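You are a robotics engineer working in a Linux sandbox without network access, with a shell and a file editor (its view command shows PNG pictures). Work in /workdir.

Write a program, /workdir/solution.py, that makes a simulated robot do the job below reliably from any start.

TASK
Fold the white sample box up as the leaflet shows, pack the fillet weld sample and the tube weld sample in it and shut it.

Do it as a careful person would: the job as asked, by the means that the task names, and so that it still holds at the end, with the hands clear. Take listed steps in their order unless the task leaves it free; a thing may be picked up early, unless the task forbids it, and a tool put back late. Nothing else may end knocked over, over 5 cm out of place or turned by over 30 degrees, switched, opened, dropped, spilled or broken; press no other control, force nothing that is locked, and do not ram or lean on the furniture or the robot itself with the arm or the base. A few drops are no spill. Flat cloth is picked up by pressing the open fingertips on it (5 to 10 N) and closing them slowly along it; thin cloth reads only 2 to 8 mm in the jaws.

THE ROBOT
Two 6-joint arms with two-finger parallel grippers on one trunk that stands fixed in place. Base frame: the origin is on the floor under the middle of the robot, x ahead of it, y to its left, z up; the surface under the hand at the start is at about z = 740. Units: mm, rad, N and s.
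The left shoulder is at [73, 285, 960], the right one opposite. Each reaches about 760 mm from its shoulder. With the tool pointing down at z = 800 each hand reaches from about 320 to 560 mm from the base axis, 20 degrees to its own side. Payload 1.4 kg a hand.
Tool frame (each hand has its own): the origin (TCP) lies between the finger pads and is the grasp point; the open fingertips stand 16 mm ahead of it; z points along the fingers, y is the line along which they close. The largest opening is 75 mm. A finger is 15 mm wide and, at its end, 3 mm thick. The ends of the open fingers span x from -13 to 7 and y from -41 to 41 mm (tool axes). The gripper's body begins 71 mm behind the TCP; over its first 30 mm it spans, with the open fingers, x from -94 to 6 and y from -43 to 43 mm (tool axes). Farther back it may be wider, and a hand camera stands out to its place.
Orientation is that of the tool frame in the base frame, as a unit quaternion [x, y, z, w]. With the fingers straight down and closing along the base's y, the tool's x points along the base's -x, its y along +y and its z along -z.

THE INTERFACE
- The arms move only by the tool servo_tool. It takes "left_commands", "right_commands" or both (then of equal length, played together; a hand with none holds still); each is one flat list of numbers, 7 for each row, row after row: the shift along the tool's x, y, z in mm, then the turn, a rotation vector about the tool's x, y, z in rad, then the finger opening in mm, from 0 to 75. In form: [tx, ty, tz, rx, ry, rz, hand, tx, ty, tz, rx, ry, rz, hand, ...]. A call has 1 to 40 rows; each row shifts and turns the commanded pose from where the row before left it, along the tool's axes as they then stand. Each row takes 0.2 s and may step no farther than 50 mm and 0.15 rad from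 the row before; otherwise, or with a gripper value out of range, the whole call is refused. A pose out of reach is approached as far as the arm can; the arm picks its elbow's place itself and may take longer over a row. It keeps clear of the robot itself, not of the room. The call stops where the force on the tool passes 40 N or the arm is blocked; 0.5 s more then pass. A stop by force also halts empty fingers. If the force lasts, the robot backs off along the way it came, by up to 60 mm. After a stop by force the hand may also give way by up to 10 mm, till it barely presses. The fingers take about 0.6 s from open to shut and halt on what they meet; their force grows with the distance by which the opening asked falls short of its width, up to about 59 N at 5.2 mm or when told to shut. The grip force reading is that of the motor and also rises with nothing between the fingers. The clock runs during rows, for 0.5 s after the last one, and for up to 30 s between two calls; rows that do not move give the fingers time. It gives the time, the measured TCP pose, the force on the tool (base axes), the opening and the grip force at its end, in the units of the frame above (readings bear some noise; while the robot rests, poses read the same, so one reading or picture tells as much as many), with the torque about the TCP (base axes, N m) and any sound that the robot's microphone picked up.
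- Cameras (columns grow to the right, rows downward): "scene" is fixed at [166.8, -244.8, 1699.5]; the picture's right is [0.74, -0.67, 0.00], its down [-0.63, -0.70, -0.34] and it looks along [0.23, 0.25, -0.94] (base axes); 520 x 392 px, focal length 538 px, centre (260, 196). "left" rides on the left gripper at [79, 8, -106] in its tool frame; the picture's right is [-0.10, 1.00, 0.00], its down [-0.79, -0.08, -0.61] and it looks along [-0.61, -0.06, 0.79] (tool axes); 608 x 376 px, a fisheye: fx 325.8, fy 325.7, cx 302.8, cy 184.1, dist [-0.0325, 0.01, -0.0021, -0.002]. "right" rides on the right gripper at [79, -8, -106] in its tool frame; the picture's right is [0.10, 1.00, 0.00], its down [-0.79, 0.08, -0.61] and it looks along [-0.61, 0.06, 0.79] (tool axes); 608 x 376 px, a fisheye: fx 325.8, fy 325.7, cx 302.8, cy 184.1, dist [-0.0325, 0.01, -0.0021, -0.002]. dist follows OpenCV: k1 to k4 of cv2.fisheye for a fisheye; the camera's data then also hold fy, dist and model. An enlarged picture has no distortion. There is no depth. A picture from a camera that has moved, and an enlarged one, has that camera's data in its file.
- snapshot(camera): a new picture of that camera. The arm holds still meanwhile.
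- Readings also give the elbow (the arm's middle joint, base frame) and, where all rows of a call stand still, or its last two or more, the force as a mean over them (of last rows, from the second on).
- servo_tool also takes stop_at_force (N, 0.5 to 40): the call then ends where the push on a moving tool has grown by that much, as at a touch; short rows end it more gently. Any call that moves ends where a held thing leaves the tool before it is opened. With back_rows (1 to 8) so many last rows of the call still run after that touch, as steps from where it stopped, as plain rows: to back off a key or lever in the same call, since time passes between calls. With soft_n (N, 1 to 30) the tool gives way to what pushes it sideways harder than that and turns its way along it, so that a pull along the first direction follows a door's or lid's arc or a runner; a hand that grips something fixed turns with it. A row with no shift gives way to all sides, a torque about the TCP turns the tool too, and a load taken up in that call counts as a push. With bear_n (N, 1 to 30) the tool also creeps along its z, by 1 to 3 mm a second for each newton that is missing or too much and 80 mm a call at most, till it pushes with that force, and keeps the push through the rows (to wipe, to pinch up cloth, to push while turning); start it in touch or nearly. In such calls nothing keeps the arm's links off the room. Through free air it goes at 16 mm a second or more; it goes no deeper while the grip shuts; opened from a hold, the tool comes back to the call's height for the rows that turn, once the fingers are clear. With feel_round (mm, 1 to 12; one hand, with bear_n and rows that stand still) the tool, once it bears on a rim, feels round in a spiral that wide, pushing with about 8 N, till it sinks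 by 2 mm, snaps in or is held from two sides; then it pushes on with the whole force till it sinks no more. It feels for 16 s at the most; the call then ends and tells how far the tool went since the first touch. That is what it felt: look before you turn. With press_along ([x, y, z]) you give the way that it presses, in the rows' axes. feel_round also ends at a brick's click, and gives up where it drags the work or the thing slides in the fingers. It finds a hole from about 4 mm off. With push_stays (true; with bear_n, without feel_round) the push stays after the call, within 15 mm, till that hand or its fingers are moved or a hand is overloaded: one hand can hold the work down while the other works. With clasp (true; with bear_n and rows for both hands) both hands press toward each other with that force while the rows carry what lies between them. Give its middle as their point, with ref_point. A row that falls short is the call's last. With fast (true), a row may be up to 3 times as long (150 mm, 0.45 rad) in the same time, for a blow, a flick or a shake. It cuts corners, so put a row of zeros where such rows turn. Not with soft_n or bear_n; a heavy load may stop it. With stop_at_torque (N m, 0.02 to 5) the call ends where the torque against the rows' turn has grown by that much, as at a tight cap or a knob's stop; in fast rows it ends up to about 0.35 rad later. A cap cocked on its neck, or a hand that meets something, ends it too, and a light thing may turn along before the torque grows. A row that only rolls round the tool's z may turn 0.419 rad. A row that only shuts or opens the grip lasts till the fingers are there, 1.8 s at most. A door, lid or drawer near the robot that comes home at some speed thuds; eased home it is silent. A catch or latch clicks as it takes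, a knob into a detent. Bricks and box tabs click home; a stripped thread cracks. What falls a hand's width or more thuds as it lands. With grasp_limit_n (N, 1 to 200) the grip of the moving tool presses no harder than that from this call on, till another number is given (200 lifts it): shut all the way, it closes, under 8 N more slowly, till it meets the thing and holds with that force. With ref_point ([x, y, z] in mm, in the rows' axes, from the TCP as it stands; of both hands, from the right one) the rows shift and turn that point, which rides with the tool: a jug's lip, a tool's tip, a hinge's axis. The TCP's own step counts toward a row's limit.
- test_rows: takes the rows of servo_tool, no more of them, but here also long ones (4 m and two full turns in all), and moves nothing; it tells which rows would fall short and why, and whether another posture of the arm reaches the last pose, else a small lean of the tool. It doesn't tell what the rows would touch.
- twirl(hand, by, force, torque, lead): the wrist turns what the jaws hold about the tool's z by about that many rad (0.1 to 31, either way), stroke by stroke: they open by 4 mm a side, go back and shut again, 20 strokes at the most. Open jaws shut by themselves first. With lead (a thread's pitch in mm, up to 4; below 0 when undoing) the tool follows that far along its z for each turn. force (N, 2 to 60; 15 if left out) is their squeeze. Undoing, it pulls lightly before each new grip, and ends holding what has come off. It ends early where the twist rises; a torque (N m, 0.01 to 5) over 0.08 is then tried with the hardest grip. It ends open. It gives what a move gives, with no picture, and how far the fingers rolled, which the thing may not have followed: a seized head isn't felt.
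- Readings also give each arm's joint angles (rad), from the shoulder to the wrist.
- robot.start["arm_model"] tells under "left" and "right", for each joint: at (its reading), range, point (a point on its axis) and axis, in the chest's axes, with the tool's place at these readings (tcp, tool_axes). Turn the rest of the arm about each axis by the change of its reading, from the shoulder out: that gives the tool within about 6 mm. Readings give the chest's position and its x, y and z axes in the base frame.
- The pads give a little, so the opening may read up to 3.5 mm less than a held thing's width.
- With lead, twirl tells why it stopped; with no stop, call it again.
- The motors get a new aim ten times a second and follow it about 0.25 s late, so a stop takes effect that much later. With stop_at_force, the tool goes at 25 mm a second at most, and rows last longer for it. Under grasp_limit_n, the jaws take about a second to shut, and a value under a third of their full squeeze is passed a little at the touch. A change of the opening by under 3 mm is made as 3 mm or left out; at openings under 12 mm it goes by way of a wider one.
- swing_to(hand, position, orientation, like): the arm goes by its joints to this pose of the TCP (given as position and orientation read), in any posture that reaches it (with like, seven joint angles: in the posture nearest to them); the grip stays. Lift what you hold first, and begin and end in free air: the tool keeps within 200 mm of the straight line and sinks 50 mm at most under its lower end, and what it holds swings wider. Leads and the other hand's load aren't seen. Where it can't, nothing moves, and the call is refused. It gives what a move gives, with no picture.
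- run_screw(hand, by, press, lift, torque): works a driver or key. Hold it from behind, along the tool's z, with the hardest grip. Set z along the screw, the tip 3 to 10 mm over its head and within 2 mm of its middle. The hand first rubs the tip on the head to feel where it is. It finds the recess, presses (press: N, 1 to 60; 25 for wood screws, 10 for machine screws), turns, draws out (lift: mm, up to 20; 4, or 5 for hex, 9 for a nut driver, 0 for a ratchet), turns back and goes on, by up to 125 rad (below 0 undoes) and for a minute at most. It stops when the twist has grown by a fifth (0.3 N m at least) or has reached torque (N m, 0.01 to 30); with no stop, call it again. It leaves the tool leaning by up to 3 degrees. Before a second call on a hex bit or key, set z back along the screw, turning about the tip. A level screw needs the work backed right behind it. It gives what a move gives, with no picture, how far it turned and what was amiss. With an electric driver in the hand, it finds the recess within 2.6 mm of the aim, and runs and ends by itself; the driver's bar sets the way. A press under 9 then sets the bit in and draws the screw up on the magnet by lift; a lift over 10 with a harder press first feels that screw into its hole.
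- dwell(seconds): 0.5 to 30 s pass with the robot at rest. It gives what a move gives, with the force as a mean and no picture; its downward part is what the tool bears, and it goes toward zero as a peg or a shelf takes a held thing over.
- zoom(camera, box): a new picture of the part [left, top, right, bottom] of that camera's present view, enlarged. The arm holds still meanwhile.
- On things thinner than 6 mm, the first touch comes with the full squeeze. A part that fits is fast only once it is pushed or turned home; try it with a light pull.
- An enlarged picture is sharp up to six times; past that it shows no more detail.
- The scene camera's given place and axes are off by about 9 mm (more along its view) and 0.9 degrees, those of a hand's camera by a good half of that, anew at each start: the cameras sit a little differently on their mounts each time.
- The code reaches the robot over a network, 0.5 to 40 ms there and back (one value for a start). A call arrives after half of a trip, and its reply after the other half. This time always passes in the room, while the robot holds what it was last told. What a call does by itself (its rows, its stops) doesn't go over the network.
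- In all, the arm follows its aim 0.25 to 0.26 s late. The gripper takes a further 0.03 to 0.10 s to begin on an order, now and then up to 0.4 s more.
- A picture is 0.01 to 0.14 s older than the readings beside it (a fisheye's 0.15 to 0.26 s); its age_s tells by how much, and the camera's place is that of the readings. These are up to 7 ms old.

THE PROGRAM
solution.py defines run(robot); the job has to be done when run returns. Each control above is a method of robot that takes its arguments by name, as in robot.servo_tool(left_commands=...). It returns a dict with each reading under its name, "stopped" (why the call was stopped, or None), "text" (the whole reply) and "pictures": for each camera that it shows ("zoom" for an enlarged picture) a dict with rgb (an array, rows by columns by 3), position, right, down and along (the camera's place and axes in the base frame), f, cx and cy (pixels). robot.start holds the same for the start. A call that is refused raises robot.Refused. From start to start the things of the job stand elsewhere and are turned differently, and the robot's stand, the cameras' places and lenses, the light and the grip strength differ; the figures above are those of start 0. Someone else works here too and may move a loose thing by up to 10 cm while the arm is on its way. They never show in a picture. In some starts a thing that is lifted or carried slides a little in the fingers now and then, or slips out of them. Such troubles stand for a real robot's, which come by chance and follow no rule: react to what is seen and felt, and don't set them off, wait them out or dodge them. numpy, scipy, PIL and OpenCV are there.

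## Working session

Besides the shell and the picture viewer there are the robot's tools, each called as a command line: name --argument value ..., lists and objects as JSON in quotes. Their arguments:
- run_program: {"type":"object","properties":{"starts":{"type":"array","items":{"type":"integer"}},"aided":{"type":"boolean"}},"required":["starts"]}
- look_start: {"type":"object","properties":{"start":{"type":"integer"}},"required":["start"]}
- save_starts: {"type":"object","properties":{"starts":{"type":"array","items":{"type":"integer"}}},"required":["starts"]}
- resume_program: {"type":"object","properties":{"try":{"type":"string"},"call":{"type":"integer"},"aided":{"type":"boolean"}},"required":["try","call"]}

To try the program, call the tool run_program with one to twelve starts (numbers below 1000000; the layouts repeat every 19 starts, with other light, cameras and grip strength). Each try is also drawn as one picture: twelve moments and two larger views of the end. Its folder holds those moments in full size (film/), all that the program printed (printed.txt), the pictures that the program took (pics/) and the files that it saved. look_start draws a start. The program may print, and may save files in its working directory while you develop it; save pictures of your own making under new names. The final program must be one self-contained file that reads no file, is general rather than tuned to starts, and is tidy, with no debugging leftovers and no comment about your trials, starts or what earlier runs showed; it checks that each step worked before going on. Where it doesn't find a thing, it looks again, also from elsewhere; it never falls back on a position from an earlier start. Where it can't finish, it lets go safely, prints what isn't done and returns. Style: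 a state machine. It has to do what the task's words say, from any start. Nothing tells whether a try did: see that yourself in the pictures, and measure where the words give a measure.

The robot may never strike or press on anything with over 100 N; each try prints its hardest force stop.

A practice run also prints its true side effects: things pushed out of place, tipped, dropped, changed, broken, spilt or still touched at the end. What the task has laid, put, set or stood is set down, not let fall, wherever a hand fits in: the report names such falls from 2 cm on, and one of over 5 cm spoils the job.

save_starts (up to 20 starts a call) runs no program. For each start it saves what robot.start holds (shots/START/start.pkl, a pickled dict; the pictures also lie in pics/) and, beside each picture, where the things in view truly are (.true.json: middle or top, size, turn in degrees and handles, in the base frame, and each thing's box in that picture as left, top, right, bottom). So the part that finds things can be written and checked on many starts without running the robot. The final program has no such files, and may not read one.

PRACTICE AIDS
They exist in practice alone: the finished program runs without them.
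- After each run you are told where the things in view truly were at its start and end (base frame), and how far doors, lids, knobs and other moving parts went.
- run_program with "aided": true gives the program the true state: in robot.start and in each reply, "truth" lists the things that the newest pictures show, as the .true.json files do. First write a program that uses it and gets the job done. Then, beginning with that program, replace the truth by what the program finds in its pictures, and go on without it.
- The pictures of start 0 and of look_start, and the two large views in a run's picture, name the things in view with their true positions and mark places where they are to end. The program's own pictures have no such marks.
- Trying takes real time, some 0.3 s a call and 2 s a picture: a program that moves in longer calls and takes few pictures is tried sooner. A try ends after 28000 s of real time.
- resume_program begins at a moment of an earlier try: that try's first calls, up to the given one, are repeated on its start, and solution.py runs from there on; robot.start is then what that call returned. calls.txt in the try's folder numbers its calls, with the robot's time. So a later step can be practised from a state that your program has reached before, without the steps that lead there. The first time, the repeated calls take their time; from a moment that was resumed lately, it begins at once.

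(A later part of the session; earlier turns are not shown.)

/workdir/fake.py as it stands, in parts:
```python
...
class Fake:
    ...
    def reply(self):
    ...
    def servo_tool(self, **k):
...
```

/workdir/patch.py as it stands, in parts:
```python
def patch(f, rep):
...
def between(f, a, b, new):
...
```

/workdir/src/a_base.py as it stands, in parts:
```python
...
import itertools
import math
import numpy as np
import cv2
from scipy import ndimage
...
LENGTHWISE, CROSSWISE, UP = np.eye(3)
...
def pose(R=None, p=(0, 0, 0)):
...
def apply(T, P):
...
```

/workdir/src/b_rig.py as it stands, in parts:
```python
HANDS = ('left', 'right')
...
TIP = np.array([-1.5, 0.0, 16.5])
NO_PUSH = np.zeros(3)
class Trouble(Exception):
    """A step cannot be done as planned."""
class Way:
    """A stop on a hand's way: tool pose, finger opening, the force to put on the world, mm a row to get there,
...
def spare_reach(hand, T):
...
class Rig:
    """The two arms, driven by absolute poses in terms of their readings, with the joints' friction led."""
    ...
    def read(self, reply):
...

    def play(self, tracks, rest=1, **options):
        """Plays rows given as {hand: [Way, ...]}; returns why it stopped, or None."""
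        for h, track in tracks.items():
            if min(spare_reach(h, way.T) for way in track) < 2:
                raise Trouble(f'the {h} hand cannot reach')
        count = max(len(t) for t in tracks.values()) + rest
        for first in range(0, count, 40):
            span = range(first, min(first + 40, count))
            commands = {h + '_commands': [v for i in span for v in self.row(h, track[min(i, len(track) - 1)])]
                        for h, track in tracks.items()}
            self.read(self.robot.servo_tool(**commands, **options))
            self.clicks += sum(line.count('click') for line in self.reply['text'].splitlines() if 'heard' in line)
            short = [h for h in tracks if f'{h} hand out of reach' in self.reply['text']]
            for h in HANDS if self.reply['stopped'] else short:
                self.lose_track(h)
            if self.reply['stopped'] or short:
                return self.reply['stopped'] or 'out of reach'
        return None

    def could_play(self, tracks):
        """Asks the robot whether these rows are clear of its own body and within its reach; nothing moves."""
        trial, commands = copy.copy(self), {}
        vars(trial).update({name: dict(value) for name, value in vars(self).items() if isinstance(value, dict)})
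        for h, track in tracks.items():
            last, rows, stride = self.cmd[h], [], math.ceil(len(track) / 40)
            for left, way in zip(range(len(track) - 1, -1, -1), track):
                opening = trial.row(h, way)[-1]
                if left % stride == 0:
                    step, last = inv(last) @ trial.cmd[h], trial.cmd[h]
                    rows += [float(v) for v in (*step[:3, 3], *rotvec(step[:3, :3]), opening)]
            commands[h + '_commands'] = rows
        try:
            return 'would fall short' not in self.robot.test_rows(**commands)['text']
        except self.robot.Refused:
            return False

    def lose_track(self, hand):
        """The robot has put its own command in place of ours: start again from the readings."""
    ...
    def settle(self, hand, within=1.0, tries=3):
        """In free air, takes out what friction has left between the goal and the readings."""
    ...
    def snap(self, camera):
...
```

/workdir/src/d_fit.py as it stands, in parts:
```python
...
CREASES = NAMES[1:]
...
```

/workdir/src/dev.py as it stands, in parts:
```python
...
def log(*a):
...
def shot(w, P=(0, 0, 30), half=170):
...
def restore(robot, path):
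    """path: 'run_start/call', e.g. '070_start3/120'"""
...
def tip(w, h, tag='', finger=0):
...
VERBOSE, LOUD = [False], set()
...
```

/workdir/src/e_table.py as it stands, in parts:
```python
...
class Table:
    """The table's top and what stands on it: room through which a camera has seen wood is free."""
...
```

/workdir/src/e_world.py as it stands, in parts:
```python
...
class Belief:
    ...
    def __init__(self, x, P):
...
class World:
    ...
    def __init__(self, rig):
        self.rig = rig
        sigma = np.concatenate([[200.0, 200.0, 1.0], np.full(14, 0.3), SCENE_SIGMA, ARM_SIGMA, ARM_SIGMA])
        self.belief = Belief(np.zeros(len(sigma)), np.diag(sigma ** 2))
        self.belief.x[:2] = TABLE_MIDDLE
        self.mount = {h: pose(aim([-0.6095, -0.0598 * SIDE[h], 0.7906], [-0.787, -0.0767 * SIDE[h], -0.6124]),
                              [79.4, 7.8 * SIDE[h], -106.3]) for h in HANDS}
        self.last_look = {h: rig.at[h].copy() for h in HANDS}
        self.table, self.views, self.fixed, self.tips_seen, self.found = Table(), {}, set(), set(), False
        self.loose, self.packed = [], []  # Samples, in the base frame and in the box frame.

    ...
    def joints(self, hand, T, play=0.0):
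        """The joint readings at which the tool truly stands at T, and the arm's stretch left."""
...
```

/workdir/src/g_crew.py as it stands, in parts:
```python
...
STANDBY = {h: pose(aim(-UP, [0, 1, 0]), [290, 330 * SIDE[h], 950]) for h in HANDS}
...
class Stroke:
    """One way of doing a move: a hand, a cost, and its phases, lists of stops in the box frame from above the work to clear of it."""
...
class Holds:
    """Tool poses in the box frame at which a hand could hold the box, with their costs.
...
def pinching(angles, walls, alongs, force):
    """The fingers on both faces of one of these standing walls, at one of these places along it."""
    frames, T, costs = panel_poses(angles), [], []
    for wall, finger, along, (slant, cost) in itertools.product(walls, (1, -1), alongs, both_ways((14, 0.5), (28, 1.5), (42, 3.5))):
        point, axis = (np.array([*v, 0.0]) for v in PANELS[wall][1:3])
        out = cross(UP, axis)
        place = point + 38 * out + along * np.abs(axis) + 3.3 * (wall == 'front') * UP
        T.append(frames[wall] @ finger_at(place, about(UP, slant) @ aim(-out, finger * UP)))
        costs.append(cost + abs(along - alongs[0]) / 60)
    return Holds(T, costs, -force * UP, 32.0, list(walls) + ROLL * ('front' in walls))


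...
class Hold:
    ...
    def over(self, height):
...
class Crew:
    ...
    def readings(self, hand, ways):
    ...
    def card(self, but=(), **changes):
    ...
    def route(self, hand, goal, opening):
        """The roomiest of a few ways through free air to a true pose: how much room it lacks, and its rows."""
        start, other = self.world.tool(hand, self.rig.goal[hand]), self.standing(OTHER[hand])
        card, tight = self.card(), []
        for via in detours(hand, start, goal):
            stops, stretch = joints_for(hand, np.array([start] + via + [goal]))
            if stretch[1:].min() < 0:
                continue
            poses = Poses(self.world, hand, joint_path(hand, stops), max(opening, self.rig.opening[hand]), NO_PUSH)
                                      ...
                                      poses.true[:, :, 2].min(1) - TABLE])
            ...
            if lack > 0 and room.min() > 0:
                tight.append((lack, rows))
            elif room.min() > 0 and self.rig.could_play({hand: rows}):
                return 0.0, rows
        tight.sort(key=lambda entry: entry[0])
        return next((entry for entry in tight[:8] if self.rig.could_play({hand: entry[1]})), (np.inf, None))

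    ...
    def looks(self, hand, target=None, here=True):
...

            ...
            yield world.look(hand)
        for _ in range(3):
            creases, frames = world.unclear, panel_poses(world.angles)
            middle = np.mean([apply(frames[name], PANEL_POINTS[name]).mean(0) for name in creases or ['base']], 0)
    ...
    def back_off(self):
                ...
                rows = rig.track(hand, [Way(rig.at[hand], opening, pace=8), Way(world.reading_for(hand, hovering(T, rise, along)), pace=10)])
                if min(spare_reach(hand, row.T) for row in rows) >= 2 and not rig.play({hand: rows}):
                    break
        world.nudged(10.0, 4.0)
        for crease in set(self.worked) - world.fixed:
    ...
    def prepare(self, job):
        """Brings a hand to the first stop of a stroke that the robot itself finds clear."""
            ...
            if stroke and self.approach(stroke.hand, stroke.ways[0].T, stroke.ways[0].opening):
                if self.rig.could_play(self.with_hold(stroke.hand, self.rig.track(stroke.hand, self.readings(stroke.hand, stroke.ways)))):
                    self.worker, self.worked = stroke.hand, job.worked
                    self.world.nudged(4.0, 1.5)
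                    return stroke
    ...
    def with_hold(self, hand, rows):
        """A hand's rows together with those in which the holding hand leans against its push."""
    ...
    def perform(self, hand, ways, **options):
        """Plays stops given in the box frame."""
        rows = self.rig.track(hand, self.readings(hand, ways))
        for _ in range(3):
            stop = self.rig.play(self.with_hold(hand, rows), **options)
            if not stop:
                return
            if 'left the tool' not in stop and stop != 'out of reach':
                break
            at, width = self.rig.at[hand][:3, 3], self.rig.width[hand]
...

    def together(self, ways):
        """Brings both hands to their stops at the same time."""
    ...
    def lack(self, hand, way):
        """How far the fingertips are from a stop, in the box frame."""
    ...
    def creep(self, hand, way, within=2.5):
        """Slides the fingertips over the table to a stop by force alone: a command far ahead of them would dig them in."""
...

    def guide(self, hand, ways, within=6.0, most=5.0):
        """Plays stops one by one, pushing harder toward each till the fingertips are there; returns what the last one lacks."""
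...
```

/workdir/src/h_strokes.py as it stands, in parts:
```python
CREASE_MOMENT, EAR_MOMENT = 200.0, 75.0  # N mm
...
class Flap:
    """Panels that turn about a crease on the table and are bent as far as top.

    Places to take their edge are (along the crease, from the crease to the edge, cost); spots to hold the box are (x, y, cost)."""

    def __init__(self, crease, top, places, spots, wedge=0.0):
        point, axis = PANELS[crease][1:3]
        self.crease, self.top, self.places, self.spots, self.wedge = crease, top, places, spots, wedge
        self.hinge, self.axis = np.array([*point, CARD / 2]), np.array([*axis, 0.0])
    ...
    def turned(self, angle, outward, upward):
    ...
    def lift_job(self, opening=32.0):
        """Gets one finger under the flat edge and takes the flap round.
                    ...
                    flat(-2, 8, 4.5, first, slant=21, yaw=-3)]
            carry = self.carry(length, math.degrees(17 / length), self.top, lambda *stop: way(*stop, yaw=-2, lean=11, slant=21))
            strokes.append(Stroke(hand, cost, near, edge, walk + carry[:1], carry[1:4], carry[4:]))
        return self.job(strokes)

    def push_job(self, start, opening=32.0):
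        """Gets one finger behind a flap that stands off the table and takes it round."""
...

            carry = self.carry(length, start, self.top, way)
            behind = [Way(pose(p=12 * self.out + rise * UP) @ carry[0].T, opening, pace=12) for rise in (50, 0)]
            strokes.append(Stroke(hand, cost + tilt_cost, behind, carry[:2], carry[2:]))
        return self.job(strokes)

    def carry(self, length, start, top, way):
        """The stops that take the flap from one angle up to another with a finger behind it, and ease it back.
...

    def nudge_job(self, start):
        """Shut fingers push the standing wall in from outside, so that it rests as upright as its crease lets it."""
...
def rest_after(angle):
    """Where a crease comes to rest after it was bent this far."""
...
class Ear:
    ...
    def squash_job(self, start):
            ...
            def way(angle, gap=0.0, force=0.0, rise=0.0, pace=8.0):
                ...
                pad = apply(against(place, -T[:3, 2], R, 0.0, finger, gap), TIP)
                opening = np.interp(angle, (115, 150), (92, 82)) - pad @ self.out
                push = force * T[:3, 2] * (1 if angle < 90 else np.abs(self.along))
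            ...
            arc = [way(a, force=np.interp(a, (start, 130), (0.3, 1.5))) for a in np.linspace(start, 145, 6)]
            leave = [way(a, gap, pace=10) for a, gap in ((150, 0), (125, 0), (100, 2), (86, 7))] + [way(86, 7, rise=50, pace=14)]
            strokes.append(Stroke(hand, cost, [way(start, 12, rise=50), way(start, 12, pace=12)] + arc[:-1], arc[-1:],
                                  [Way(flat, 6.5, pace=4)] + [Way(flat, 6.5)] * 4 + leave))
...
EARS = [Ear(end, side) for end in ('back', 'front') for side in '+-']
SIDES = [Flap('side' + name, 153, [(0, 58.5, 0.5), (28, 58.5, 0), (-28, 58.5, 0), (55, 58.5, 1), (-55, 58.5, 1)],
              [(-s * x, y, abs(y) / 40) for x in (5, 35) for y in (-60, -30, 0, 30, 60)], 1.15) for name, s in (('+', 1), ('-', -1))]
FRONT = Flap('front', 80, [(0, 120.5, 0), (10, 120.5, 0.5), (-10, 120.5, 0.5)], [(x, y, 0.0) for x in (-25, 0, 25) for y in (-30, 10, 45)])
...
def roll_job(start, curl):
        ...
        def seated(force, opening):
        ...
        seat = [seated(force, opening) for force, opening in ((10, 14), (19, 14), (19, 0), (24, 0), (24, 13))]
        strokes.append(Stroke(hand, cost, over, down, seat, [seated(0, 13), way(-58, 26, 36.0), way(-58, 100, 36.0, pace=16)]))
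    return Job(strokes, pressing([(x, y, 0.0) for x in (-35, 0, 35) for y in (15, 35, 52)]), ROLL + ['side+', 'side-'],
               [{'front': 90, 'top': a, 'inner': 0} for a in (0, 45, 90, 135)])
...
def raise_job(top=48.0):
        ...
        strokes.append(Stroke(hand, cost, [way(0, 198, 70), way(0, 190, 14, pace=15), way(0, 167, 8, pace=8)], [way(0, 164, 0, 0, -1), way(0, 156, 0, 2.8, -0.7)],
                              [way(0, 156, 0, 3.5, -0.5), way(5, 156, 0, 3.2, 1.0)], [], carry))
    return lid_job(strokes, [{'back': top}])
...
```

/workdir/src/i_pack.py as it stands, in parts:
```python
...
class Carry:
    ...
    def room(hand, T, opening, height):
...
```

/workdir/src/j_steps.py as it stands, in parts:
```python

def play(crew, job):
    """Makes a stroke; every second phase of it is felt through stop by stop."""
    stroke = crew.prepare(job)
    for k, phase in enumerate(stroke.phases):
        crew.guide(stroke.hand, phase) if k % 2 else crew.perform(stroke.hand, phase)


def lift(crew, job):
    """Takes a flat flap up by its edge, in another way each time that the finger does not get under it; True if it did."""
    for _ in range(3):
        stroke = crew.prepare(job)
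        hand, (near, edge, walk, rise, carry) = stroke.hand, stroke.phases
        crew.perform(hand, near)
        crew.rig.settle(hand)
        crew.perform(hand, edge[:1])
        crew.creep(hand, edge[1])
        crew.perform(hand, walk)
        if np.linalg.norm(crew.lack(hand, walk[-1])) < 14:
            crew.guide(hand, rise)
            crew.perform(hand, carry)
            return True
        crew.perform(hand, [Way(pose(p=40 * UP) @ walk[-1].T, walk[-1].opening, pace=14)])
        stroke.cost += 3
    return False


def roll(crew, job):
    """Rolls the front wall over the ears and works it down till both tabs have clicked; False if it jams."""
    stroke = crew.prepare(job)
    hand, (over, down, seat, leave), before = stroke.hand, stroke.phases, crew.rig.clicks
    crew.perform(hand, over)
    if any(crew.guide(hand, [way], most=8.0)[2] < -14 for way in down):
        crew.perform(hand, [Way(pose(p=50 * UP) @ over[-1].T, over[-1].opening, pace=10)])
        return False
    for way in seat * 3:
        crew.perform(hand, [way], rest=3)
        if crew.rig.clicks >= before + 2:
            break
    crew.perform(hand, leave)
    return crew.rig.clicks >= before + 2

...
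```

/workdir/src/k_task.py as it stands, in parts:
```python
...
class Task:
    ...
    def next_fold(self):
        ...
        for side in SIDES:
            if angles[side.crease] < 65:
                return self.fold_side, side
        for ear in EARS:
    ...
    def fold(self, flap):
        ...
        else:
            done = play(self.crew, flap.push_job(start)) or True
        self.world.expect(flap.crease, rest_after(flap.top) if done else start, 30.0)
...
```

```bash
cd /workdir; cat src/d_fit.py src/f_plan.py
```

```text
NAMES = list(PANELS)
CREASES = NAMES[1:]
SLOTS = [[(s * 24.0, -77.0), (s * 24.0, -72.4), (s * 60.8, -72.4), (s * 60.8, -77.0)] for s in (1, -1)]
TABS = [(-59.0, -26.0), (26.0, 59.0)]
PLATFORM = np.array([[-100.0, -450.0, 823.0], [164.0, 450.0, 865.0]])
WOOD_TONE = -0.56
CUBE = np.array(list(itertools.product((-1.0, 1.0), repeat=3)))


def anticlockwise(points):
    p = np.array(points, float)
    area = np.sum(p[:, 0] * np.roll(p[:, 1], -1) - p[:, 1] * np.roll(p[:, 0], -1))
    return p if area > 0 else p[::-1]


def half_planes(outline):
    side = np.roll(outline, -1, 0) - outline
    normal = np.column_stack([-side[:, 1], side[:, 0]]) / np.linalg.norm(side, axis=1)[:, None]
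    return normal.T, np.sum(outline * normal, 1)


OUTLINES = [anticlockwise(PANELS[n][3]) for n in NAMES]
BOUNDS = [half_planes(outline) for outline in OUTLINES]


def depth_inside(bounds, xy):
    """How far points lie inside a convex outline (below zero: outside)."""
    return (xy @ bounds[0] - bounds[1]).min(-1)


def edge_samples(spacing=3.5):
    """Points along the panels' outlines and the slots: panel, place, outward normal, whether the card is cut there, and loop."""
    loops = list(enumerate(OUTLINES)) + [(0, anticlockwise(s)[::-1]) for s in SLOTS]
    samples = []
    for number, (k, loop) in enumerate(loops):
        for a, b in zip(loop, np.roll(loop, -1, 0)):
            length = np.linalg.norm(b - a)
            count = max(1, int(length / spacing))
            out = np.array([b[1] - a[1], a[0] - b[0]]) / length
            for p in a + np.outer((np.arange(count) + 0.5) / count, b - a):
                cut = not any(depth_inside(bounds, p + 0.6 * out) > 0 for j, bounds in enumerate(BOUNDS) if j != k)
                tab = NAMES[k] == 'inner' and out[1] < -0.9 and any(lo < p[0] < hi for lo, hi in TABS)
                samples.append((k, p + 2.5 * tab * out, out, cut, number))
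    return map(np.array, zip(*samples))


EDGE_PANEL, EDGE_PLACE, EDGE_NORMAL, EDGE_CUT, EDGE_LOOP = edge_samples()


def moved_by(crease, name):
    while name is not None and name != crease:
        name = PANELS[name][0]
    return name == crease


MOVED = np.array([[moved_by(c, n) for n in NAMES] for c in CREASES])


def hidden_by_panels(eye, points, own, poses):
    hidden = np.zeros(len(points), bool)
    for k, T in enumerate(poses):
        e, p = (eye - T[:3, 3]) @ T[:3, :3], (points - T[:3, 3]) @ T[:3, :3]
        crossing = (e[2] * p[:, 2] < 0) & (np.abs(p[:, 2]) > 0.3) & (own != k)
        if crossing.any():
            s = e[2] / (e[2] - p[crossing, 2])
            hidden[crossing] |= depth_inside(BOUNDS[k], e[:2] + s[:, None] * (p[crossing, :2] - e[:2])) > -1.5
    return hidden


def gripper_hulls(opening):
    """Convex pieces that cover the fingers and the body, in the tool frame."""
    pieces = []
    for s in (1, -1):
        rings = [(16, -13, 7, 3.5), (-8, -24, 7, 9), (-62, -75, 7, 33)]
        corners = [[(x, s * (opening / 2 + y), z) for x in (lo, hi) for y in (0, thick)] for z, lo, hi, thick in rings]
        pieces += [corners[0] + corners[1], corners[1] + corners[2]]
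    reach = max(45, opening / 2 + 36)
    pieces.append([(x, y, z) for x in (-94, 7) for y in (-reach, reach) for z in (-64, -100)])
    return [np.array(p, float) for p in pieces]


def arm_hulls(hand, tool, opening):
    """Convex pieces that cover a whole arm, in the base frame."""
    lens = np.array([85.0, 8.0 * SIDE[hand], -112.0])
    pieces = gripper_hulls(opening) + [CUBE * (40, 40, 50) + (-CRANK, 0, -140), CUBE * 18 + lens,
                                       np.vstack([CUBE * 7 + lens, CUBE * 7 + (-10, 0, -125)])]
    points = joint_axes(hand, tool)[0]
    links = [np.vstack([points[i] + CUBE * r, points[i + 1] + CUBE * r]) for i, r in ((0, 50), (1, 42), (2, 38), (3, 45))]
    return [apply(tool, p) for p in pieces] + links


def trunk_hulls():
    """The platform, in short pieces that stay convex in a fisheye."""
    half = (PLATFORM[1] - PLATFORM[0]) / [2, 12, 2]
    return [CUBE * half + PLATFORM.mean(0) + (0, half[1] * k, 0) for k in range(-5, 6, 2)]


def hull_mask(cam, hulls, margin=0):
    """Pixels covered by convex pieces given in the camera's frame."""
    mask = np.zeros(cam.size[::-1], np.uint8)
    for P in hulls:
        i, j = np.triu_indices(len(P), 1)
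        dense = np.concatenate([P[i] + s * (P[j] - P[i]) for s in (0, 0.25, 0.5, 0.75, 1)])
        dense = dense[dense[:, 2] > 5]
        if len(dense) > 2:
            uv = np.clip(cam.pixels(dense), -4000, 4000)
            cv2.fillConvexPoly(mask, cv2.convexHull(np.round(uv).astype(np.int32)), 1)
    return cv2.dilate(mask, np.ones((2 * margin + 1,) * 2, np.uint8)) > 0


def sample(image, uv):
    uv = np.asarray(uv, np.float32)
    flat = uv.reshape(-1, 2)
    grid = np.concatenate([flat, np.zeros((256 - len(flat) % 256, 2), np.float32)]).reshape(-1, 256, 2)
    out = cv2.remap(image, grid[..., 0], grid[..., 1], cv2.INTER_LINEAR, borderMode=cv2.BORDER_REPLICATE)
    return out.reshape(-1, *image.shape[2:])[:len(flat)].reshape(uv.shape[:-1] + image.shape[2:])


class View:
    """A picture made ready for fitting; read is the tool's pose by the readings, for a hand's camera.

    Pale is how much bluer than the table's wood a pixel is: card is, in shadow too, and its cut edges are not."""

    def __init__(self, name, cam, read=None):
        self.name, self.cam, self.read = name, cam, read
        red, green, blue = np.log(cv2.GaussianBlur(cam.rgb.astype(np.float32), (0, 0), 1.0) + 6).transpose(2, 0, 1)
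        brownish = np.abs(green - red - 0.38 * (blue - red)) < 0.08
        woody = brownish & (red > math.log(45)) & (np.abs(blue - red - WOOD_TONE) < 0.2)
        tone, bright = (np.median(image[woody]) for image in (blue - red, red)) if woody.sum() > 500 else (WOOD_TONE, math.log(120))
        self.pale, self.light = blue - red - np.float32(tone), red - np.float32(bright)
        self.wood = brownish & (np.abs(self.pale + 0.05) < 0.2)
        self.usable = None


def box_pose(x):
    return pose(rot([0, 0, x[2]]), [x[0], x[1], TABLE])


class Edges:
    """The box's edges that should show in a view from C: those before the table, and cut faces before other card."""

    def __init__(self, view, C, state):
        self.view, self.eye, self.box = view, C[:3, 3], box_pose(state)
        self.poses = self.box @ np.array(list(panel_poses(dict(zip(CREASES, state[3:]))).values()))
        face = np.sign(dot(self.eye - self.poses[:, :3, 3], self.poses[:, :3, 2]))[EDGE_PANEL]
        M = self.poses[EDGE_PANEL]
        P = dot(M[:, :3, :3], np.column_stack([EDGE_PLACE, CARD / 2 * face])[:, None]) + M[:, :3, 3]
        Q = (P - self.eye) @ C[:3, :3]
        uv = view.cam.pixels(Q)
        self.card = np.zeros_like(view.usable)
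        for k in range(len(NAMES)):
            if Q[EDGE_LOOP == k, 2].max() > 10:
                cv2.fillPoly(self.card, [np.clip(uv[EDGE_LOOP == k] * 4, -16000, 16000).astype(np.int32)], 1.0, shift=2)
        index = np.flatnonzero((Q[:, 2] > 10) & (sample(view.usable, uv) > 0.99) & (EDGE_CUT | (face < 0)))
        Q, uv, M = Q[index], uv[index], M[index]
        D = np.stack([view.cam.pixels(Q + 0.1 * C[k, :3]) - uv for k in range(3)], -1) / 0.1
        out = dot(M[:, :3, :2], EDGE_NORMAL[index, None])
        along = dot(D, cross(M[:, :3, 2], out)[:, None])
        length = np.linalg.norm(along, axis=1)
        normal = np.column_stack([along[:, 1], -along[:, 0]]) / np.maximum(length, 1e-9)[:, None]
        normal *= np.sign(dot(normal, dot(D, out[:, None])))[:, None]
        slope = np.einsum('ni,nij->nj', normal, D)
        cut_width = np.maximum(-CARD * face[index] * dot(slope, M[:, :3, 2]), 0) * EDGE_CUT[index]
        beyond = uv + cut_width[:, None] * normal
        backed = sample(self.card, beyond + 3 * normal) > 0.5
        weight = np.minimum(1.0, length) * np.where(backed, np.clip(cut_width / 1.5 - 0.5, 0, 1), sample(self.card, uv - 3 * normal))
        uv[backed] = beyond[backed]
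        keep = np.flatnonzero(weight > 0.1)
        keep = keep[~hidden_by_panels(self.eye, P[index[keep]], EDGE_PANEL[index[keep]], self.poses)]
        self.panel, self.points = EDGE_PANEL[index[keep]], P[index[keep]]
        self.uv, self.normal, self.slope, self.weight = uv[keep], normal[keep], slope[keep], weight[keep]
        self.sign, self.shaded = np.where(backed[keep], -1.0, 1.0), M[keep, 2, 2] * face[index[keep]] < 0.5

    def by_camera(self):
        """How the edges shift across themselves in the picture with a twist of the camera."""
        return -np.column_stack([self.slope, cross(self.points - self.eye, self.slope)])

    def by_box(self):
        """How they shift with the box's place and its creases."""
        columns = [self.slope[:, 0], self.slope[:, 1], cross(self.points - self.box[:3, 3], self.slope)[:, 2]]
        for moved, name, T in zip(MOVED, CREASES, self.poses[1:]):
            point, axis = PANELS[name][1:3]
            lever = cross(T[:3, :2] @ axis, self.points - apply(T, [*point, 0.0]))
            columns.append(dot(lever, self.slope) * moved[self.panel] * math.pi / 180)
        return np.column_stack(columns)

    def nearest(self, reach):
        """For each edge, how far off a step of its kind is found, and how surely."""
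        line = self.uv[:, None] + np.arange(-reach - 2.5, reach + 3)[:, None] * self.normal[:, None]
        pale, light, usable = (sample(image, line) for image in (self.view.pale, self.view.light, self.view.usable))
        drop = self.sign[:, None] * (pale[:, :-3] - pale[:, 3:]) + 0.25 * self.shaded[:, None] * np.maximum(light[:, 3:] - light[:, :-3], 0)
        drop *= usable[:, :-3] * usable[:, 3:] > 0.99
        offsets, mid = np.arange(-reach, reach + 1), drop[:, 1:-1]
        peak = (mid >= drop[:, :-2]) & (mid > drop[:, 2:])
        merit = peak * np.clip(mid / 0.1 - 0.5, 0, 1.5) * np.exp(-0.5 * (offsets / (0.7 * reach)) ** 2)
        best, n = merit.argmax(1), np.arange(len(merit))
        a, b, c = drop[n, best], drop[n, best + 1], drop[n, best + 2]
        found = merit[n, best] > 0
        return offsets[best] + 0.5 * (a - c) / np.minimum(a - 2 * b + c, -1e-6) * found, np.clip(b / 0.08 - 0.6, 0, 1) * found

    def hits(self, within):
        shift, strength = self.nearest(math.ceil(2 * within))
        return self.weight * strength * np.exp(-0.5 * (shift / within) ** 2)


def best_places(view, C, evidence, faces, near, reach, turns, cell, band, flanks=(), blots=()):
    """For each turn, where on the table round near a thing's faces best cover the evidence, with a band free of it round them.

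    Flanks under the faces and blots over them count neither way. Gives (score, x, y, turn), the best first."""
    eye, places = C[:3, 3], []

    def shadow(points, turn):
        P = apply(box_pose((*near, turn)), points)
        return (eye[:2] + (P[:, :2] - eye[:2]) * (eye[2] - TABLE) / np.maximum(eye[2] - P[:, 2:], 40) - near) / cell

    def filled(pieces, turn):
        mask = np.zeros((2 * radius + 1,) * 2, np.float32)
        for points in pieces:
            cv2.fillConvexPoly(mask, cv2.convexHull(((shadow(points, turn) + radius) * 16).astype(np.int32)), 1.0, shift=4)
        return mask

    radius = int(min(max(np.abs(shadow(np.vstack(faces), turn)).max() for turn in turns), 420 / cell) + band / cell + 1)
    steps = np.arange(-radius - int(reach / cell), radius + int(reach / cell) + 1) * cell
    Q = apply(inv(C), np.stack([*np.meshgrid(near[0] + steps, near[1] + steps), np.full((len(steps),) * 2, TABLE)], -1))
    ground = sample((evidence * view.usable).astype(np.float32), view.cam.pixels(Q)) * (Q[..., 2] > 10)
    for turn in turns:
        shape, body = filled(faces, turn) * (1 - filled(blots, turn)), filled([*faces, *flanks, *blots], turn)
        ring = cv2.dilate(body, np.ones((2 * round(band / cell) + 1,) * 2)) - body
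        template = (shape / shape.sum() - ring / ring.sum()) / 2
        scores = cv2.GaussianBlur(cv2.matchTemplate(ground, template, cv2.TM_CCORR), (0, 0), 1.5)
        _, score, _, at = cv2.minMaxLoc(scores)
        places.append((score, *(near + steps[np.array(at) + radius]), turn))
    return sorted(places, reverse=True)


# Balls (x, y, z, radius) round one finger and round the gripper in the tool frame, and round the wrist at its knuckle.
FINGER_BALLS = np.array([(7, -9, 4, 5), (-4, 9, -3, 10), (0, 20, -58, 8), (-36, 16, -46, 9), (-58, 28, -78, 7)], float)
GRIPPER_BALLS = np.array([(x, s * y, z, r) for x, y, z, r in ((-15, 43, -94, 11), (-51, 33, -101, 8), (-98, 30, -74, 11))
                          for s in (1, -1)] + [(-44, 0, -152, 30), (-54, 11, -159, 35), (88, 3, -129, 13), (40, 0, -116, 11)], float)
WRIST_BALLS = np.array([(73, 0, 0, 36), (53, 0, -43, 30), (8, 0, -64, 50)], float)
FOREARM_STOPS = np.array([0.2, 0.4, 0.6, 0.8, 1.0])
RADII = np.concatenate([FINGER_BALLS[:, 3], FINGER_BALLS[:, 3], GRIPPER_BALLS[:, 3], WRIST_BALLS[:, 3], [26, 26, 26, 30, 40]])
PAST_FINGERS = slice(2 * len(FINGER_BALLS), None)
LENS = np.array([82.0, 0.0, -116.0])
AMPLE, TRUNK_MARGIN = 25.0, 12.0


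def arm_balls(hand, q, opening):
    T, points, axes = arm_at(hand, q)
    shift = np.asarray(opening)[..., None, None] * [0, 0.5, 0] + np.zeros(q.shape[:-1] + (1, 3))
    local = np.concatenate([(FINGER_BALLS[:, :3] + shift) * [1, s, 1] for s in (1, -1)]
                           + [GRIPPER_BALLS[:, :3] * [1, SIDE[hand], 1] + 0 * shift], -2)
    elbow, wrist, knuckle = (points[..., k, None, :] for k in (2, 3, 4))
    ahead = -SIDE[hand] * axes[..., 4, None, :]
    return np.concatenate([local @ np.swapaxes(T[..., :3, :3], -1, -2) + T[..., None, :3, 3],
                           knuckle - WRIST_BALLS[:, :1] * ahead + WRIST_BALLS[:, 2:3] * (knuckle - wrist) / WRIST,
                           wrist + FOREARM_STOPS[:, None] * (elbow - wrist)], -2)


def outside(excess):
    """The distance from a box, given how far a point lies beyond each pair of its faces."""
    return np.linalg.norm(np.maximum(excess, 0), axis=-1) + np.minimum(excess.max(-1), 0)


def trunk_gap(balls):
    platform = outside(np.maximum(PLATFORM[0] - balls, balls - PLATFORM[1]))
    post = outside(np.stack([np.hypot(balls[..., 0] - ROOT[0], np.abs(balls[..., 1]) - ROOT[1]) - 57,
                             np.maximum(balls[..., 2] - 1023, 880 - balls[..., 2])], -1))
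    return (np.minimum(platform, post) - RADII).min(-1)


def arms_gap(one, other):
    """The least gap between one arm along its whole way and each pose of the other."""
    a = one.reshape(-1, 3)
    square = dot(a, a) + dot(other, other)[..., None] - 2 * other @ a.T
    gaps = np.sqrt(np.maximum(square, 0)) - np.tile(RADII, len(a) // len(RADII))
    return (gaps.min(-1) - RADII).min(-1) + 6


def gripper_gap(points, opening):
    """How far points in the tool frame are from the fingers, the gripper's body and its camera."""
    x, y, z = np.moveaxis(points, -1, 0)
    across = np.abs(y) - opening / 2
    back, thick = np.interp(z, (-62, -8, 16), (-75, -24, -13)), np.interp(z, (-62, -8, 16), (33, 9, 3.5))
    finger = np.maximum.reduce([x - 7, 0.8 * (back - x), -across, 0.93 * (across - thick), z - 16, -62 - z])
    body = np.maximum.reduce([x - 7, -94 - x, np.abs(y) - np.maximum(45, opening / 2 + 36), z + 62, -200 - z])
    return np.minimum.reduce([finger, body, np.linalg.norm(points - LENS, axis=-1) - 24])


def panel_points(outline, spacing=9.0):
    low, high = outline.min(0), outline.max(0)
    grid = np.stack(np.meshgrid(*(np.linspace(a, b, 2 + int((b - a) / spacing)) for a, b in zip(low, high))), -1).reshape(-1, 2)
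    flat = np.vstack([grid[depth_inside(half_planes(outline), grid) > -0.1], outline])
    return np.column_stack([flat, np.zeros(len(flat))])


PANEL_POINTS = dict(zip(NAMES, map(panel_points, OUTLINES)))


def card_points(angles, but=()):
    """Points on the panels that stand up from the table, in the box frame."""
    points = np.vstack([apply(T, PANEL_POINTS[name]) for name, T in panel_poses(angles).items() if name not in but])
    return points[points[:, 2] > 6]


def arm_room(world, hand, T):
    """A quick measure of the room that an arm has at poses, by its reach, its joints' ends and the trunk."""
    q, stretch = world.joints(hand, T)
    room = np.minimum.reduce([4 * stretch, np.degrees(q[:, 2] - FOREARM_BEND) - 5, spare_turn(q)])
    near = (room > 0) & (T[:, 0, 3] < 360)
    room[near] = np.minimum(room[near], trunk_gap(arm_balls(hand, q[near], 30.0)) - TRUNK_MARGIN)
    return room


class Poses:
    """Poses of one hand in the base frame, with how much room the arm has at each."""

    def __init__(self, world, hand, T, opening, push, point=TIP):
        self.hand, self.T, self.opening = hand, T, opening + np.zeros(len(T))
        self.q, stretch = world.joints(hand, T)
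        asked = loaded(hand, self.q, push + np.zeros((len(T), 3)), point)
        self.read, self.asked = arm_balls(hand, self.q, self.opening), arm_balls(hand, asked, self.opening)
        self.true = arm_balls(hand, joints_for(hand, T)[0], self.opening)
        bend = np.minimum(self.q[:, 2], asked[:, 2]) - FOREARM_BEND
        offset = np.linalg.norm(self.asked[:, 0] - self.read[:, 0], axis=1)
        self.room = np.minimum.reduce([4 * stretch, np.degrees(bend) - 5, spare_turn(self.q), spare_turn(asked) + 4,
                                       (MOST_OFFSET + 35 - offset) / 2, np.where(T[:, 2, :3] @ TIP + T[:, 2, 3] > TABLE - 3, np.inf, 0),
                                       np.minimum(trunk_gap(self.read), trunk_gap(self.asked)) - TRUNK_MARGIN,
                                       (self.true[:, :, 2] - RADII - TABLE)[:, PAST_FINGERS].min(1)])

    def pick(self, index):
        part = copy.copy(self)
        for name, value in vars(self).items():
            setattr(part, name, value if name == 'hand' else value[index])
        return part

    def gap_to(self, points, ease=0.0):
        """The room left to these points of the base frame; ease is added for light things that are meant to be near."""
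        if not len(points):
            return np.full(len(self.T), AMPLE)
        local = (points - self.T[:, None, :3, 3]) @ self.T[:, :3, :3]
        arm, radii = self.true[:, -10:], RADII[-10:]
        square = dot(points, points) + dot(arm, arm)[..., None] - 2 * arm @ points.T
        gap = np.minimum(gripper_gap(local, self.opening[:, None]).min(1), (np.sqrt(np.abs(square.min(-1))) - radii).min(1))
        return gap + ease

    def gap_from(self, other):
        """The room between each of these poses and all of the other hand's."""
        return np.minimum(arms_gap(other.asked, self.asked) - 10, arms_gap(other.true, self.true) - 14)


def tightness(room):
    """What little room costs; none at all rules a pose out."""
    return np.where(room > 0, np.maximum(AMPLE - room, 0) ** 2 / AMPLE, np.inf)
```

```bash
cd /workdir; cat patch.py lg.sh mk.sh pv.py; sed -n '/STATE 350/,/STATE 4/p' runs/070_start7*/log.txt | head -30; sed -n '/STATE 56/,/STATE 188/p' runs/070_start7*/log.txt | grep -v '^  look' | head -40
```

```text
def patch(f, rep):
    s=open('/workdir/src/'+f).read()
    for a,b in rep:
        assert a in s, (f, a)
        s=s.replace(a,b)
    open('/workdir/src/'+f,'w').write(s)
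def between(f, a, b, new):
    s=open('/workdir/src/'+f).read(); i=s.index(a); j=s.index(b,i) if b else len(s)
    open('/workdir/src/'+f,'w').write(s[:i]+new+s[j:])
#!/bin/bash
# usage: lg.sh N_last_runs [all]
cd /workdir
for r in $(ls -dt runs/*|head -${1:-1}|sort); do echo "## $r"; if [ -z "$2" ]; then grep -v "^  look" $r/log.txt; else cat $r/log.txt; fi | cut -c1-${W:-170}; done
#!/bin/bash
cd /workdir; cat src/[a-y]_*.py src/dev.py "$@" > solution.py; echo "run = guard(run)" >> solution.py; python3 -c "import ast;ast.parse(open('solution.py').read())"
from viz import *
import time
class FR: pass
def set_state(w, d):
    d = copy.deepcopy(d); w.belief.__dict__.update(d.pop('belief')); w.table.__dict__.update(d.pop('table', {}))
    for k in ('loose', 'packed'): d[k] = [Sample(KINDS[i], T) for i, T in d[k]]
    w.__dict__.update(d)
def load(f):
    d = pickle.load(open(glob.glob(f if f[0]=='/' else '/workdir/runs/'+f)[0], 'rb')); rig = FR(); rig.at, rig.width = d['at'], d['width']; rig.snap = lambda n: d['pic']
    w = World(rig); set_state(w, d['state'])
    return d, w
def overlay(w, v, x, s=1):
    e = Edges(v, w.camera(v, x)[0], x[:17]); h = e.hits(1.5) / e.weight
    im = cv2.resize(np.clip(v.cam.rgb * (190 / np.percentile(v.cam.rgb, 97)), 0, 255).astype(np.uint8), None, fx=s, fy=s)
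    for p, k in zip(e.uv, h): cv2.circle(im, tuple(int(u) for u in (p + .5) * s), 1, (0, 255, 0) if k > 0.5 else (255, 0, 0), -1)
    return im
def show(files, cols=3, s=1, scale=1):
    ims = []
    for f in files:
        d, w = load(f); w.look(d['cam']); ims.append(overlay(w, w.views[d['cam']], w.belief.x, s))
    sheet(ims, cols, scale=scale, labels=[f.split('/')[-1][:5] for f in files])
STATE 350 t465 cpu53 squash_ear back ear-
  look 353 l 0.92/200 err [-1  8  1] 
 job 354 l z[  0   0 -10] x[ 0 10  0] hold [  30 -170] z[  0   0 -10] 
  look 358 l FAIL err [-19  -6   6] F+12 T-8 I-12 S-? be-? 
   !! call 360 servo_tool stopped in row 5 (left hand): the held thing left the tool; the commanded pose is now the measured one :: stopped in row 5 (left hand): the held thing left the tool; the commanded pose is now the measured one
 TROUBLE 360 the left hand was stopped on its way: stopped in row 5 (left hand): the held thing left the tool; the commanded pose is now the measured one
  look 363 l 0.90/185 err [-3  7  1] be-? 
  look 366 l 0.93/205 err [-1  9  1] 
  look   spot  fil/fil [ 3 13] -0 | loose 4
  = S-=79 be-=91 F=-1 box=423,116,742,-21,0 | est be-=92
STATE 366 t494 cpu56 turn_ear front ear+
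  look 371 l 0.92/226 err [0 9 1] 
  look 376 r 0.65/270 err [ 2 10  2] 
 job 377 r z[-3  4 -9] x[ 4 -8 -5] hold [ 30 180] z[  0   0 -10] 
  look 380 r 0.89/183 err [2 8 1] 
  look   spot  fil/fil [ 8 11] 1 tub/tub [ 4 15] -0 fil/tub [36  7] 2 | loose 5
  = S+=83 fe+=47 | est S+=83 fe+=49
STATE 380 t522 cpu58 squash_ear front ear+
  look 383 r 0.66/227 err [2 8 1] 
 job 384 r z[ 0  4 -9] x[ 0 -9 -4] hold [ 30 180] z[  0   0 -10] 
  look 389 r 0.75/214 err [2 8 1] 
  look   spot  tub/tub [ 5 15] 1 | loose 4
  = S+=78 fe+=91 F=-0 | est S+=79 fe+=93
STATE 389 t541 cpu61 turn_ear front ear-
  look 397 r 0.94/222 err [1 9 1] fe--3 
  look 402 l 0.91/109 err [-1  9  1] 
 job 403 l z[-3 -4 -9] x[ 6  7 -4] hold [  30 -170] z[ -2   3 -10] 
  look 406 l 0.90/215 err [0 9 1] 
  = S-=81 fe-=72 | est fe-=72
STATE 406 t580 cpu63 squash_ear front ear-
STATE 56 t60 cpu10 fold_side side+
 job 67 l z[ -2   0 -10] x[ -2 -10   0] hold [-35 -60] z[  3   0 -10] 
 job 79 l z[ -2   0 -10] x[ -2 -10   0] hold [-35 -60] z[  3   0 -10] 
 job 90 l z[ -2   0 -10] x[ -2 -10   0] hold [-35 -60] z[  3   0 -10] 
  = box=388,127,741,-5,0 | est S+=3
STATE 99 t118 cpu17 fold_side side+
 job 103 l z[ -2   0 -10] x[ -2 -10   0] hold [-35 -60] z[  3   0 -10] 
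  = box=384,131,741,-2,0 | est S+=1
STATE 122 t152 cpu20 fold_side side+
 job 126 l z[ -2   0 -10] x[ -2 -10   0] hold [-35 -60] z[  3   0 -10] 
  = S+=8 box=381,134,741,0,0 | est S+=8
STATE 146 t188 cpu23 fold_side side+
 job 150 l z[ -2   0 -10] x[ -2 -10   0] hold [-35 -60] z[  3   0 -10] 
  = S+=16 box=378,136,741,2,0 | est S+=17
STATE 169 t224 cpu28 fold_side side+
 job 173 l z[ -2   0 -10] x[  0 -10   0] hold [-35 -60] z[  3   0 -10] 
  = S+=83 fe+=-29 box=377,137,741,3,0 | est S+=83 be+=-27 fe+=-29
STATE 188 t259 cpu33 fold_side side-
```

```bash
cd /workdir; cp -r src src_bak_071; cat > p1.py <<'EOF'
from patch import *
# --- Rig.play: carry on when the robot only reports that the fingers lost touch
between('b_rig.py', "    def play(self, tracks", "    def could_play", '''    def play(self, tracks, rest=1, **options):
        """Plays rows given as {hand: [Way, ...]}; returns why it stopped, or None."""
        for h, track in tracks.items():
            if min(spare_reach(h, way.T) for way in track) < 2:
                raise Trouble(f'the {h} hand cannot reach')
        first, count, halts = 0, max(len(t) for t in tracks.values()) + rest, 0
        while first < count:
            span = range(first, min(first + 40, count))
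            commands = {h + '_commands': [v for i in span for v in self.row(h, track[min(i, len(track) - 1)])]
                        for h, track in tracks.items()}
            self.read(self.robot.servo_tool(**commands, **options))
            self.clicks += sum(line.count('click') for line in self.reply['text'].splitlines() if 'heard' in line)
            stop, short = self.reply['stopped'], [h for h in tracks if f'{h} hand out of reach' in self.reply['text']]
            for h in HANDS if stop else short:
                self.lose_track(h)
            row = re.search(r'row (\\d+).*left the tool', stop or '')
            if row and halts < 3:  # Card that springs off the fingers is no reason to stop.
                first, halts = first + max(int(row[1]) - 2, 0), halts + 1
            elif stop or short:
                return stop or 'out of reach'
            else:
                first = span.stop
        return None

''')
patch('a_base.py', [("import math\n", "import math\nimport re\n")])
between('g_crew.py', "        for _ in range(3):\n            stop = self.rig.play(self.with_hold", "    def together", '''        stop = self.rig.play(self.with_hold(hand, rows), **options)
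        if stop and stop != 'out of reach':
            raise Trouble(f'the {hand} hand was stopped at its work: {stop}')

''')
patch('g_crew.py', [
("""                if self.rig.could_play(self.with_hold(stroke.hand, self.rig.track(stroke.hand, self.readings(stroke.hand, stroke.ways)))):
                    self.worker, self.worked = stroke.hand, job.worked
""", """                rows = self.rig.track(stroke.hand, self.readings(stroke.hand, stroke.ways))
                if min(spare_reach(stroke.hand, row.T) for row in rows) > 3 and self.rig.could_play(self.with_hold(stroke.hand, rows)):
                    self.worker, self.worked = stroke.hand, job.worked
                    self.world.fixed -= set(job.worked)
"""),
("""        card, tight = self.card(), []
""", """        card, tight, asked = self.card(), [], 0
"""),
("""            elif room.min() > 0 and self.rig.could_play({hand: rows}):
                return 0.0, rows
""", """            elif room.min() > 0 and (asked := asked + 1) < 10 and self.rig.could_play({hand: rows}):
                return 0.0, rows
"""),
("return next((entry for entry in tight[:8] if", "return next((entry for entry in tight[:6] if"),
("""                if min(spare_reach(hand, row.T) for row in rows) >= 2 and not rig.play({hand: rows}):
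                    break
""", """                if min(spare_reach(hand, row.T) for row in rows) >= 2 and rig.could_play({hand: rows}) and not rig.play({hand: rows}):
                    break
            rows = self.route(hand, STANDBY[hand], opening)[1] if hold and hand != hold.hand else None
            if rows:
                rig.play({hand: rows})
"""),
("return Holds(T, costs, -force * UP, 32.0,", "return Holds(T, costs, -force * UP, 44.0,"),
("""    def guide(self, hand, ways""", '''    def press(self, hand, ways):
        """Dwells at stops of growing force till the fingertips are as low as they should be."""
        for way in ways:
            self.perform(hand, [way], rest=3)
            if self.lack(hand, way)[2] > -1:
                break

    def guide(self, hand, ways'''),
])
patch('e_world.py', [("= Table(), {}, set(), set(), False", "= Table(), {}, set(CREASES), set(), False")])
patch('h_strokes.py', [
("""    def __init__(self, crease, top, places, spots, wedge=0.0):""", """    def __init__(self, crease, top, places, spots, forces=()):"""),
("self.spots, self.wedge = crease, top, places, spots, wedge", "self.spots, self.forces = crease, top, places, spots, forces"),
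('''spots to hold the box are (x, y, cost)."""''', '''spots to hold the box are (x, y, cost).
    Where other card is in the flap's way, these forces press it down at the top."""'''),
("""            carry = self.carry(length, math.degrees(17 / length), self.top, lambda *stop: way(*stop, yaw=-2, lean=11, slant=21))
            strokes.append(Stroke(hand, cost, near, edge, walk + carry[:1], carry[1:4], carry[4:]))
""", """            up, press, back = self.carry(length, math.degrees(17 / length), lambda *stop: way(*stop, yaw=-2, lean=11, slant=21))
            strokes.append(Stroke(hand, cost, near, edge, walk + up[:1], up[1:4], up[4:], press, back))
"""),
("""            carry = self.carry(length, start, self.top, way)
            behind = [Way(pose(p=12 * self.out + rise * UP) @ carry[0].T, opening, pace=12) for rise in (50, 0)]
            strokes.append(Stroke(hand, cost + tilt_cost, behind, carry[:2], carry[2:]))
""", """            up, press, back = self.carry(length, start, way)
            behind = [Way(pose(p=12 * self.out + rise * UP) @ up[0].T, opening, pace=12) for rise in (50, 0)]
            strokes.append(Stroke(hand, cost + tilt_cost, behind, up[:2], up[2:], press, back))
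"""),
("1.15) for name, s in", "(14, 18, 22, 26)) for name, s in"),
("Flap('side' + name, 153,", "Flap('side' + name, 158,"),
("[way(0, 156, 0, 3.5, -0.5), way(5, 156, 0, 3.2, 1.0)], [], carry))", "[way(0, 156, 0, 3.5, -0.5), way(5, 156, 0, 3.2, 1.0)], [], carry, [], []))"),
("""            leave = [way(a, gap, pace=10) for a, gap in ((150, 0), (125, 0), (100, 2), (86, 7))] + [way(86, 7, rise=50, pace=14)]
""", """            leave = [way(a, gap, pace=10) for a, gap in ((150, 0), (125, 0), (100, 3), (84, 13))] + [way(84, 13, rise=50, pace=10)]
"""),
("opening = np.interp(angle, (115, 150), (92, 82)) - pad @ self.out", "opening = np.interp(angle, (100, 115, 150), (99, 92, 82)) - pad @ self.out"),
("""        strokes.append(Stroke(hand, cost, over, down, seat, [seated(0, 13), way(-58, 26, 36.0), way(-58, 100, 36.0, pace=16)]))
""", """        strokes.append(Stroke(hand, cost, over, down, seat, [seated(0, 13), way(-50, 28, 60.0), way(-50, 100, 66.0, pace=16)]))
"""),
])
between('h_strokes.py', "    def carry(self, length", "    def nudge_job", '''    def carry(self, length, start, way):
        """The stops that take the flap up from an angle with a finger behind it, those that press it, and those that ease it back.

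        The edge sticks to the pad at first, so the finger follows its arc till the flap is steep."""
        def stop(angle, strength, pace, force=0.0):
            radius, under = length - np.interp(angle, (65, 115), (2, 12)), np.interp(angle, (65, 115), (4, 0))
            turn, squeeze = CREASE_MOMENT / radius, CREASE_MOMENT / length * np.interp(angle, (15, 65), (1.0, 0))
            push = strength * self.turned(angle, -squeeze, turn) + self.turned(170, 0, force)
            return way(angle, radius - under * math.sin(math.radians(angle)), -under * math.cos(math.radians(angle)), push, pace)

        top, back = self.top, rest_after(self.top) - 16
        angles = np.union1d(np.arange(start, min(top, 127), 14), np.linspace(min(top, 133), top, 3))
        up = [stop(a, 1.0, 5 if a < 50 else 8, 0.3 * max(0, a - 133) * bool(self.forces)) for a in angles]
        down = [stop(a, 0.6 * (a - back) / (top - back), 14) for a in np.linspace(top, back, 5)[1:]]
        clear = way(back, length + 8, 0, NO_PUSH, 14)
        return up, [stop(top, 0.0, 4, force) for force in self.forces], down + [clear, Way(pose(p=35 * UP) @ clear.T, clear.opening)]

''')
between('j_steps.py', "def play(crew", "def roll(", '''def play(crew, job):
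    """Makes a stroke; every second phase of it is felt through stop by stop."""
    stroke = crew.prepare(job)
    for k, phase in enumerate(stroke.phases):
        crew.guide(stroke.hand, phase) if k % 2 else crew.perform(stroke.hand, phase)


def take_round(crew, hand, rise, up, press, back):
    crew.guide(hand, rise)
    crew.perform(hand, up)
    crew.press(hand, press)
    crew.perform(hand, back)


def push(crew, job):
    """Takes a flap round that stands off the table."""
    stroke = crew.prepare(job)
    crew.perform(stroke.hand, stroke.phases[0])
    take_round(crew, stroke.hand, *stroke.phases[1:])
    return True


def lift(crew, job):
    """Takes a flat flap up by its edge, in another way each time that the finger does not get under it; True if it did."""
    for _ in range(3):
        stroke = crew.prepare(job)
        hand, (near, edge, walk, *others) = stroke.hand, stroke.phases
        crew.perform(hand, near)
        crew.rig.settle(hand)
        crew.perform(hand, edge[:1])
        crew.creep(hand, edge[1])
        crew.perform(hand, walk)
        if np.linalg.norm(crew.lack(hand, walk[-1])) < 14:
            take_round(crew, hand, *others)
            return True
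        crew.perform(hand, [Way(pose(p=40 * UP) @ walk[-1].T, walk[-1].opening, pace=14)])
        stroke.cost += 3
    return False


''')
patch('j_steps.py', [("crew.perform(hand, [Way(pose(p=50 * UP) @ over[-1].T, over[-1].opening, pace=10)])", "crew.perform(hand, [over[-1], Way(pose(p=60 * UP) @ over[-1].T, over[-1].opening, pace=10)])")])
patch('g_crew.py', [("""        rows = self.rig.track(hand, self.readings(hand, ways))
        stop = self.rig.play(self.with_hold(hand, rows), **options)
""", """        stop = ways and self.rig.play(self.with_hold(hand, self.rig.track(hand, self.readings(hand, ways))), **options)
""")])
patch('k_task.py', [
("""            done = play(self.crew, flap.push_job(start)) or True""", """            done = push(self.crew, flap.push_job(start))"""),
("""            if angles[side.crease] < 65:
""", """            bare = max(angles[ear] for ear in side.panels[1:]) < 20
            if angles[side.crease] < (90 - 2 * self.tries[self.fold_side, side] if bare else 65):
"""),
])
EOF
python3 p1.py; cat > exp21.py <<'EOF'


def run(robot):
    task, c, w, rig = restore(robot, '070_start7/56')
    w.fixed = set(CREASES)
    side = SIDES[0]
    job = side.lift_job()
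    stroke = c.prepare(job)
    hand, (near, edge, walk, *others) = stroke.hand, stroke.phases
    log('q', np.degrees(rig.joints[hand]))
    VERBOSE[0] = False
    def tp(tag, way):
        f = 1 if (way.T[:3, 1] @ side.out) > 0 else -1
        tip(w, hand, tag, f); log('      want', apply(way.T, TIP + [0, f * way.opening / 2, -.5]), 'push', way.push)
    c.perform(hand, near); rig.settle(hand); tp('near', near[-1]); rig.snap(hand)
    c.perform(hand, edge[:1]); tp('down', edge[0]); rig.snap(hand)
    c.creep(hand, edge[1]); tp('edge', edge[1]); rig.snap(hand)
    for k, way in enumerate(walk):
        c.perform(hand, [way]); tp('walk%d' % k, way); rig.snap(hand)
    shot(w, (130, 0, 0), 70)
EOF
./mk.sh exp21.py
```

```text
(no output)
```

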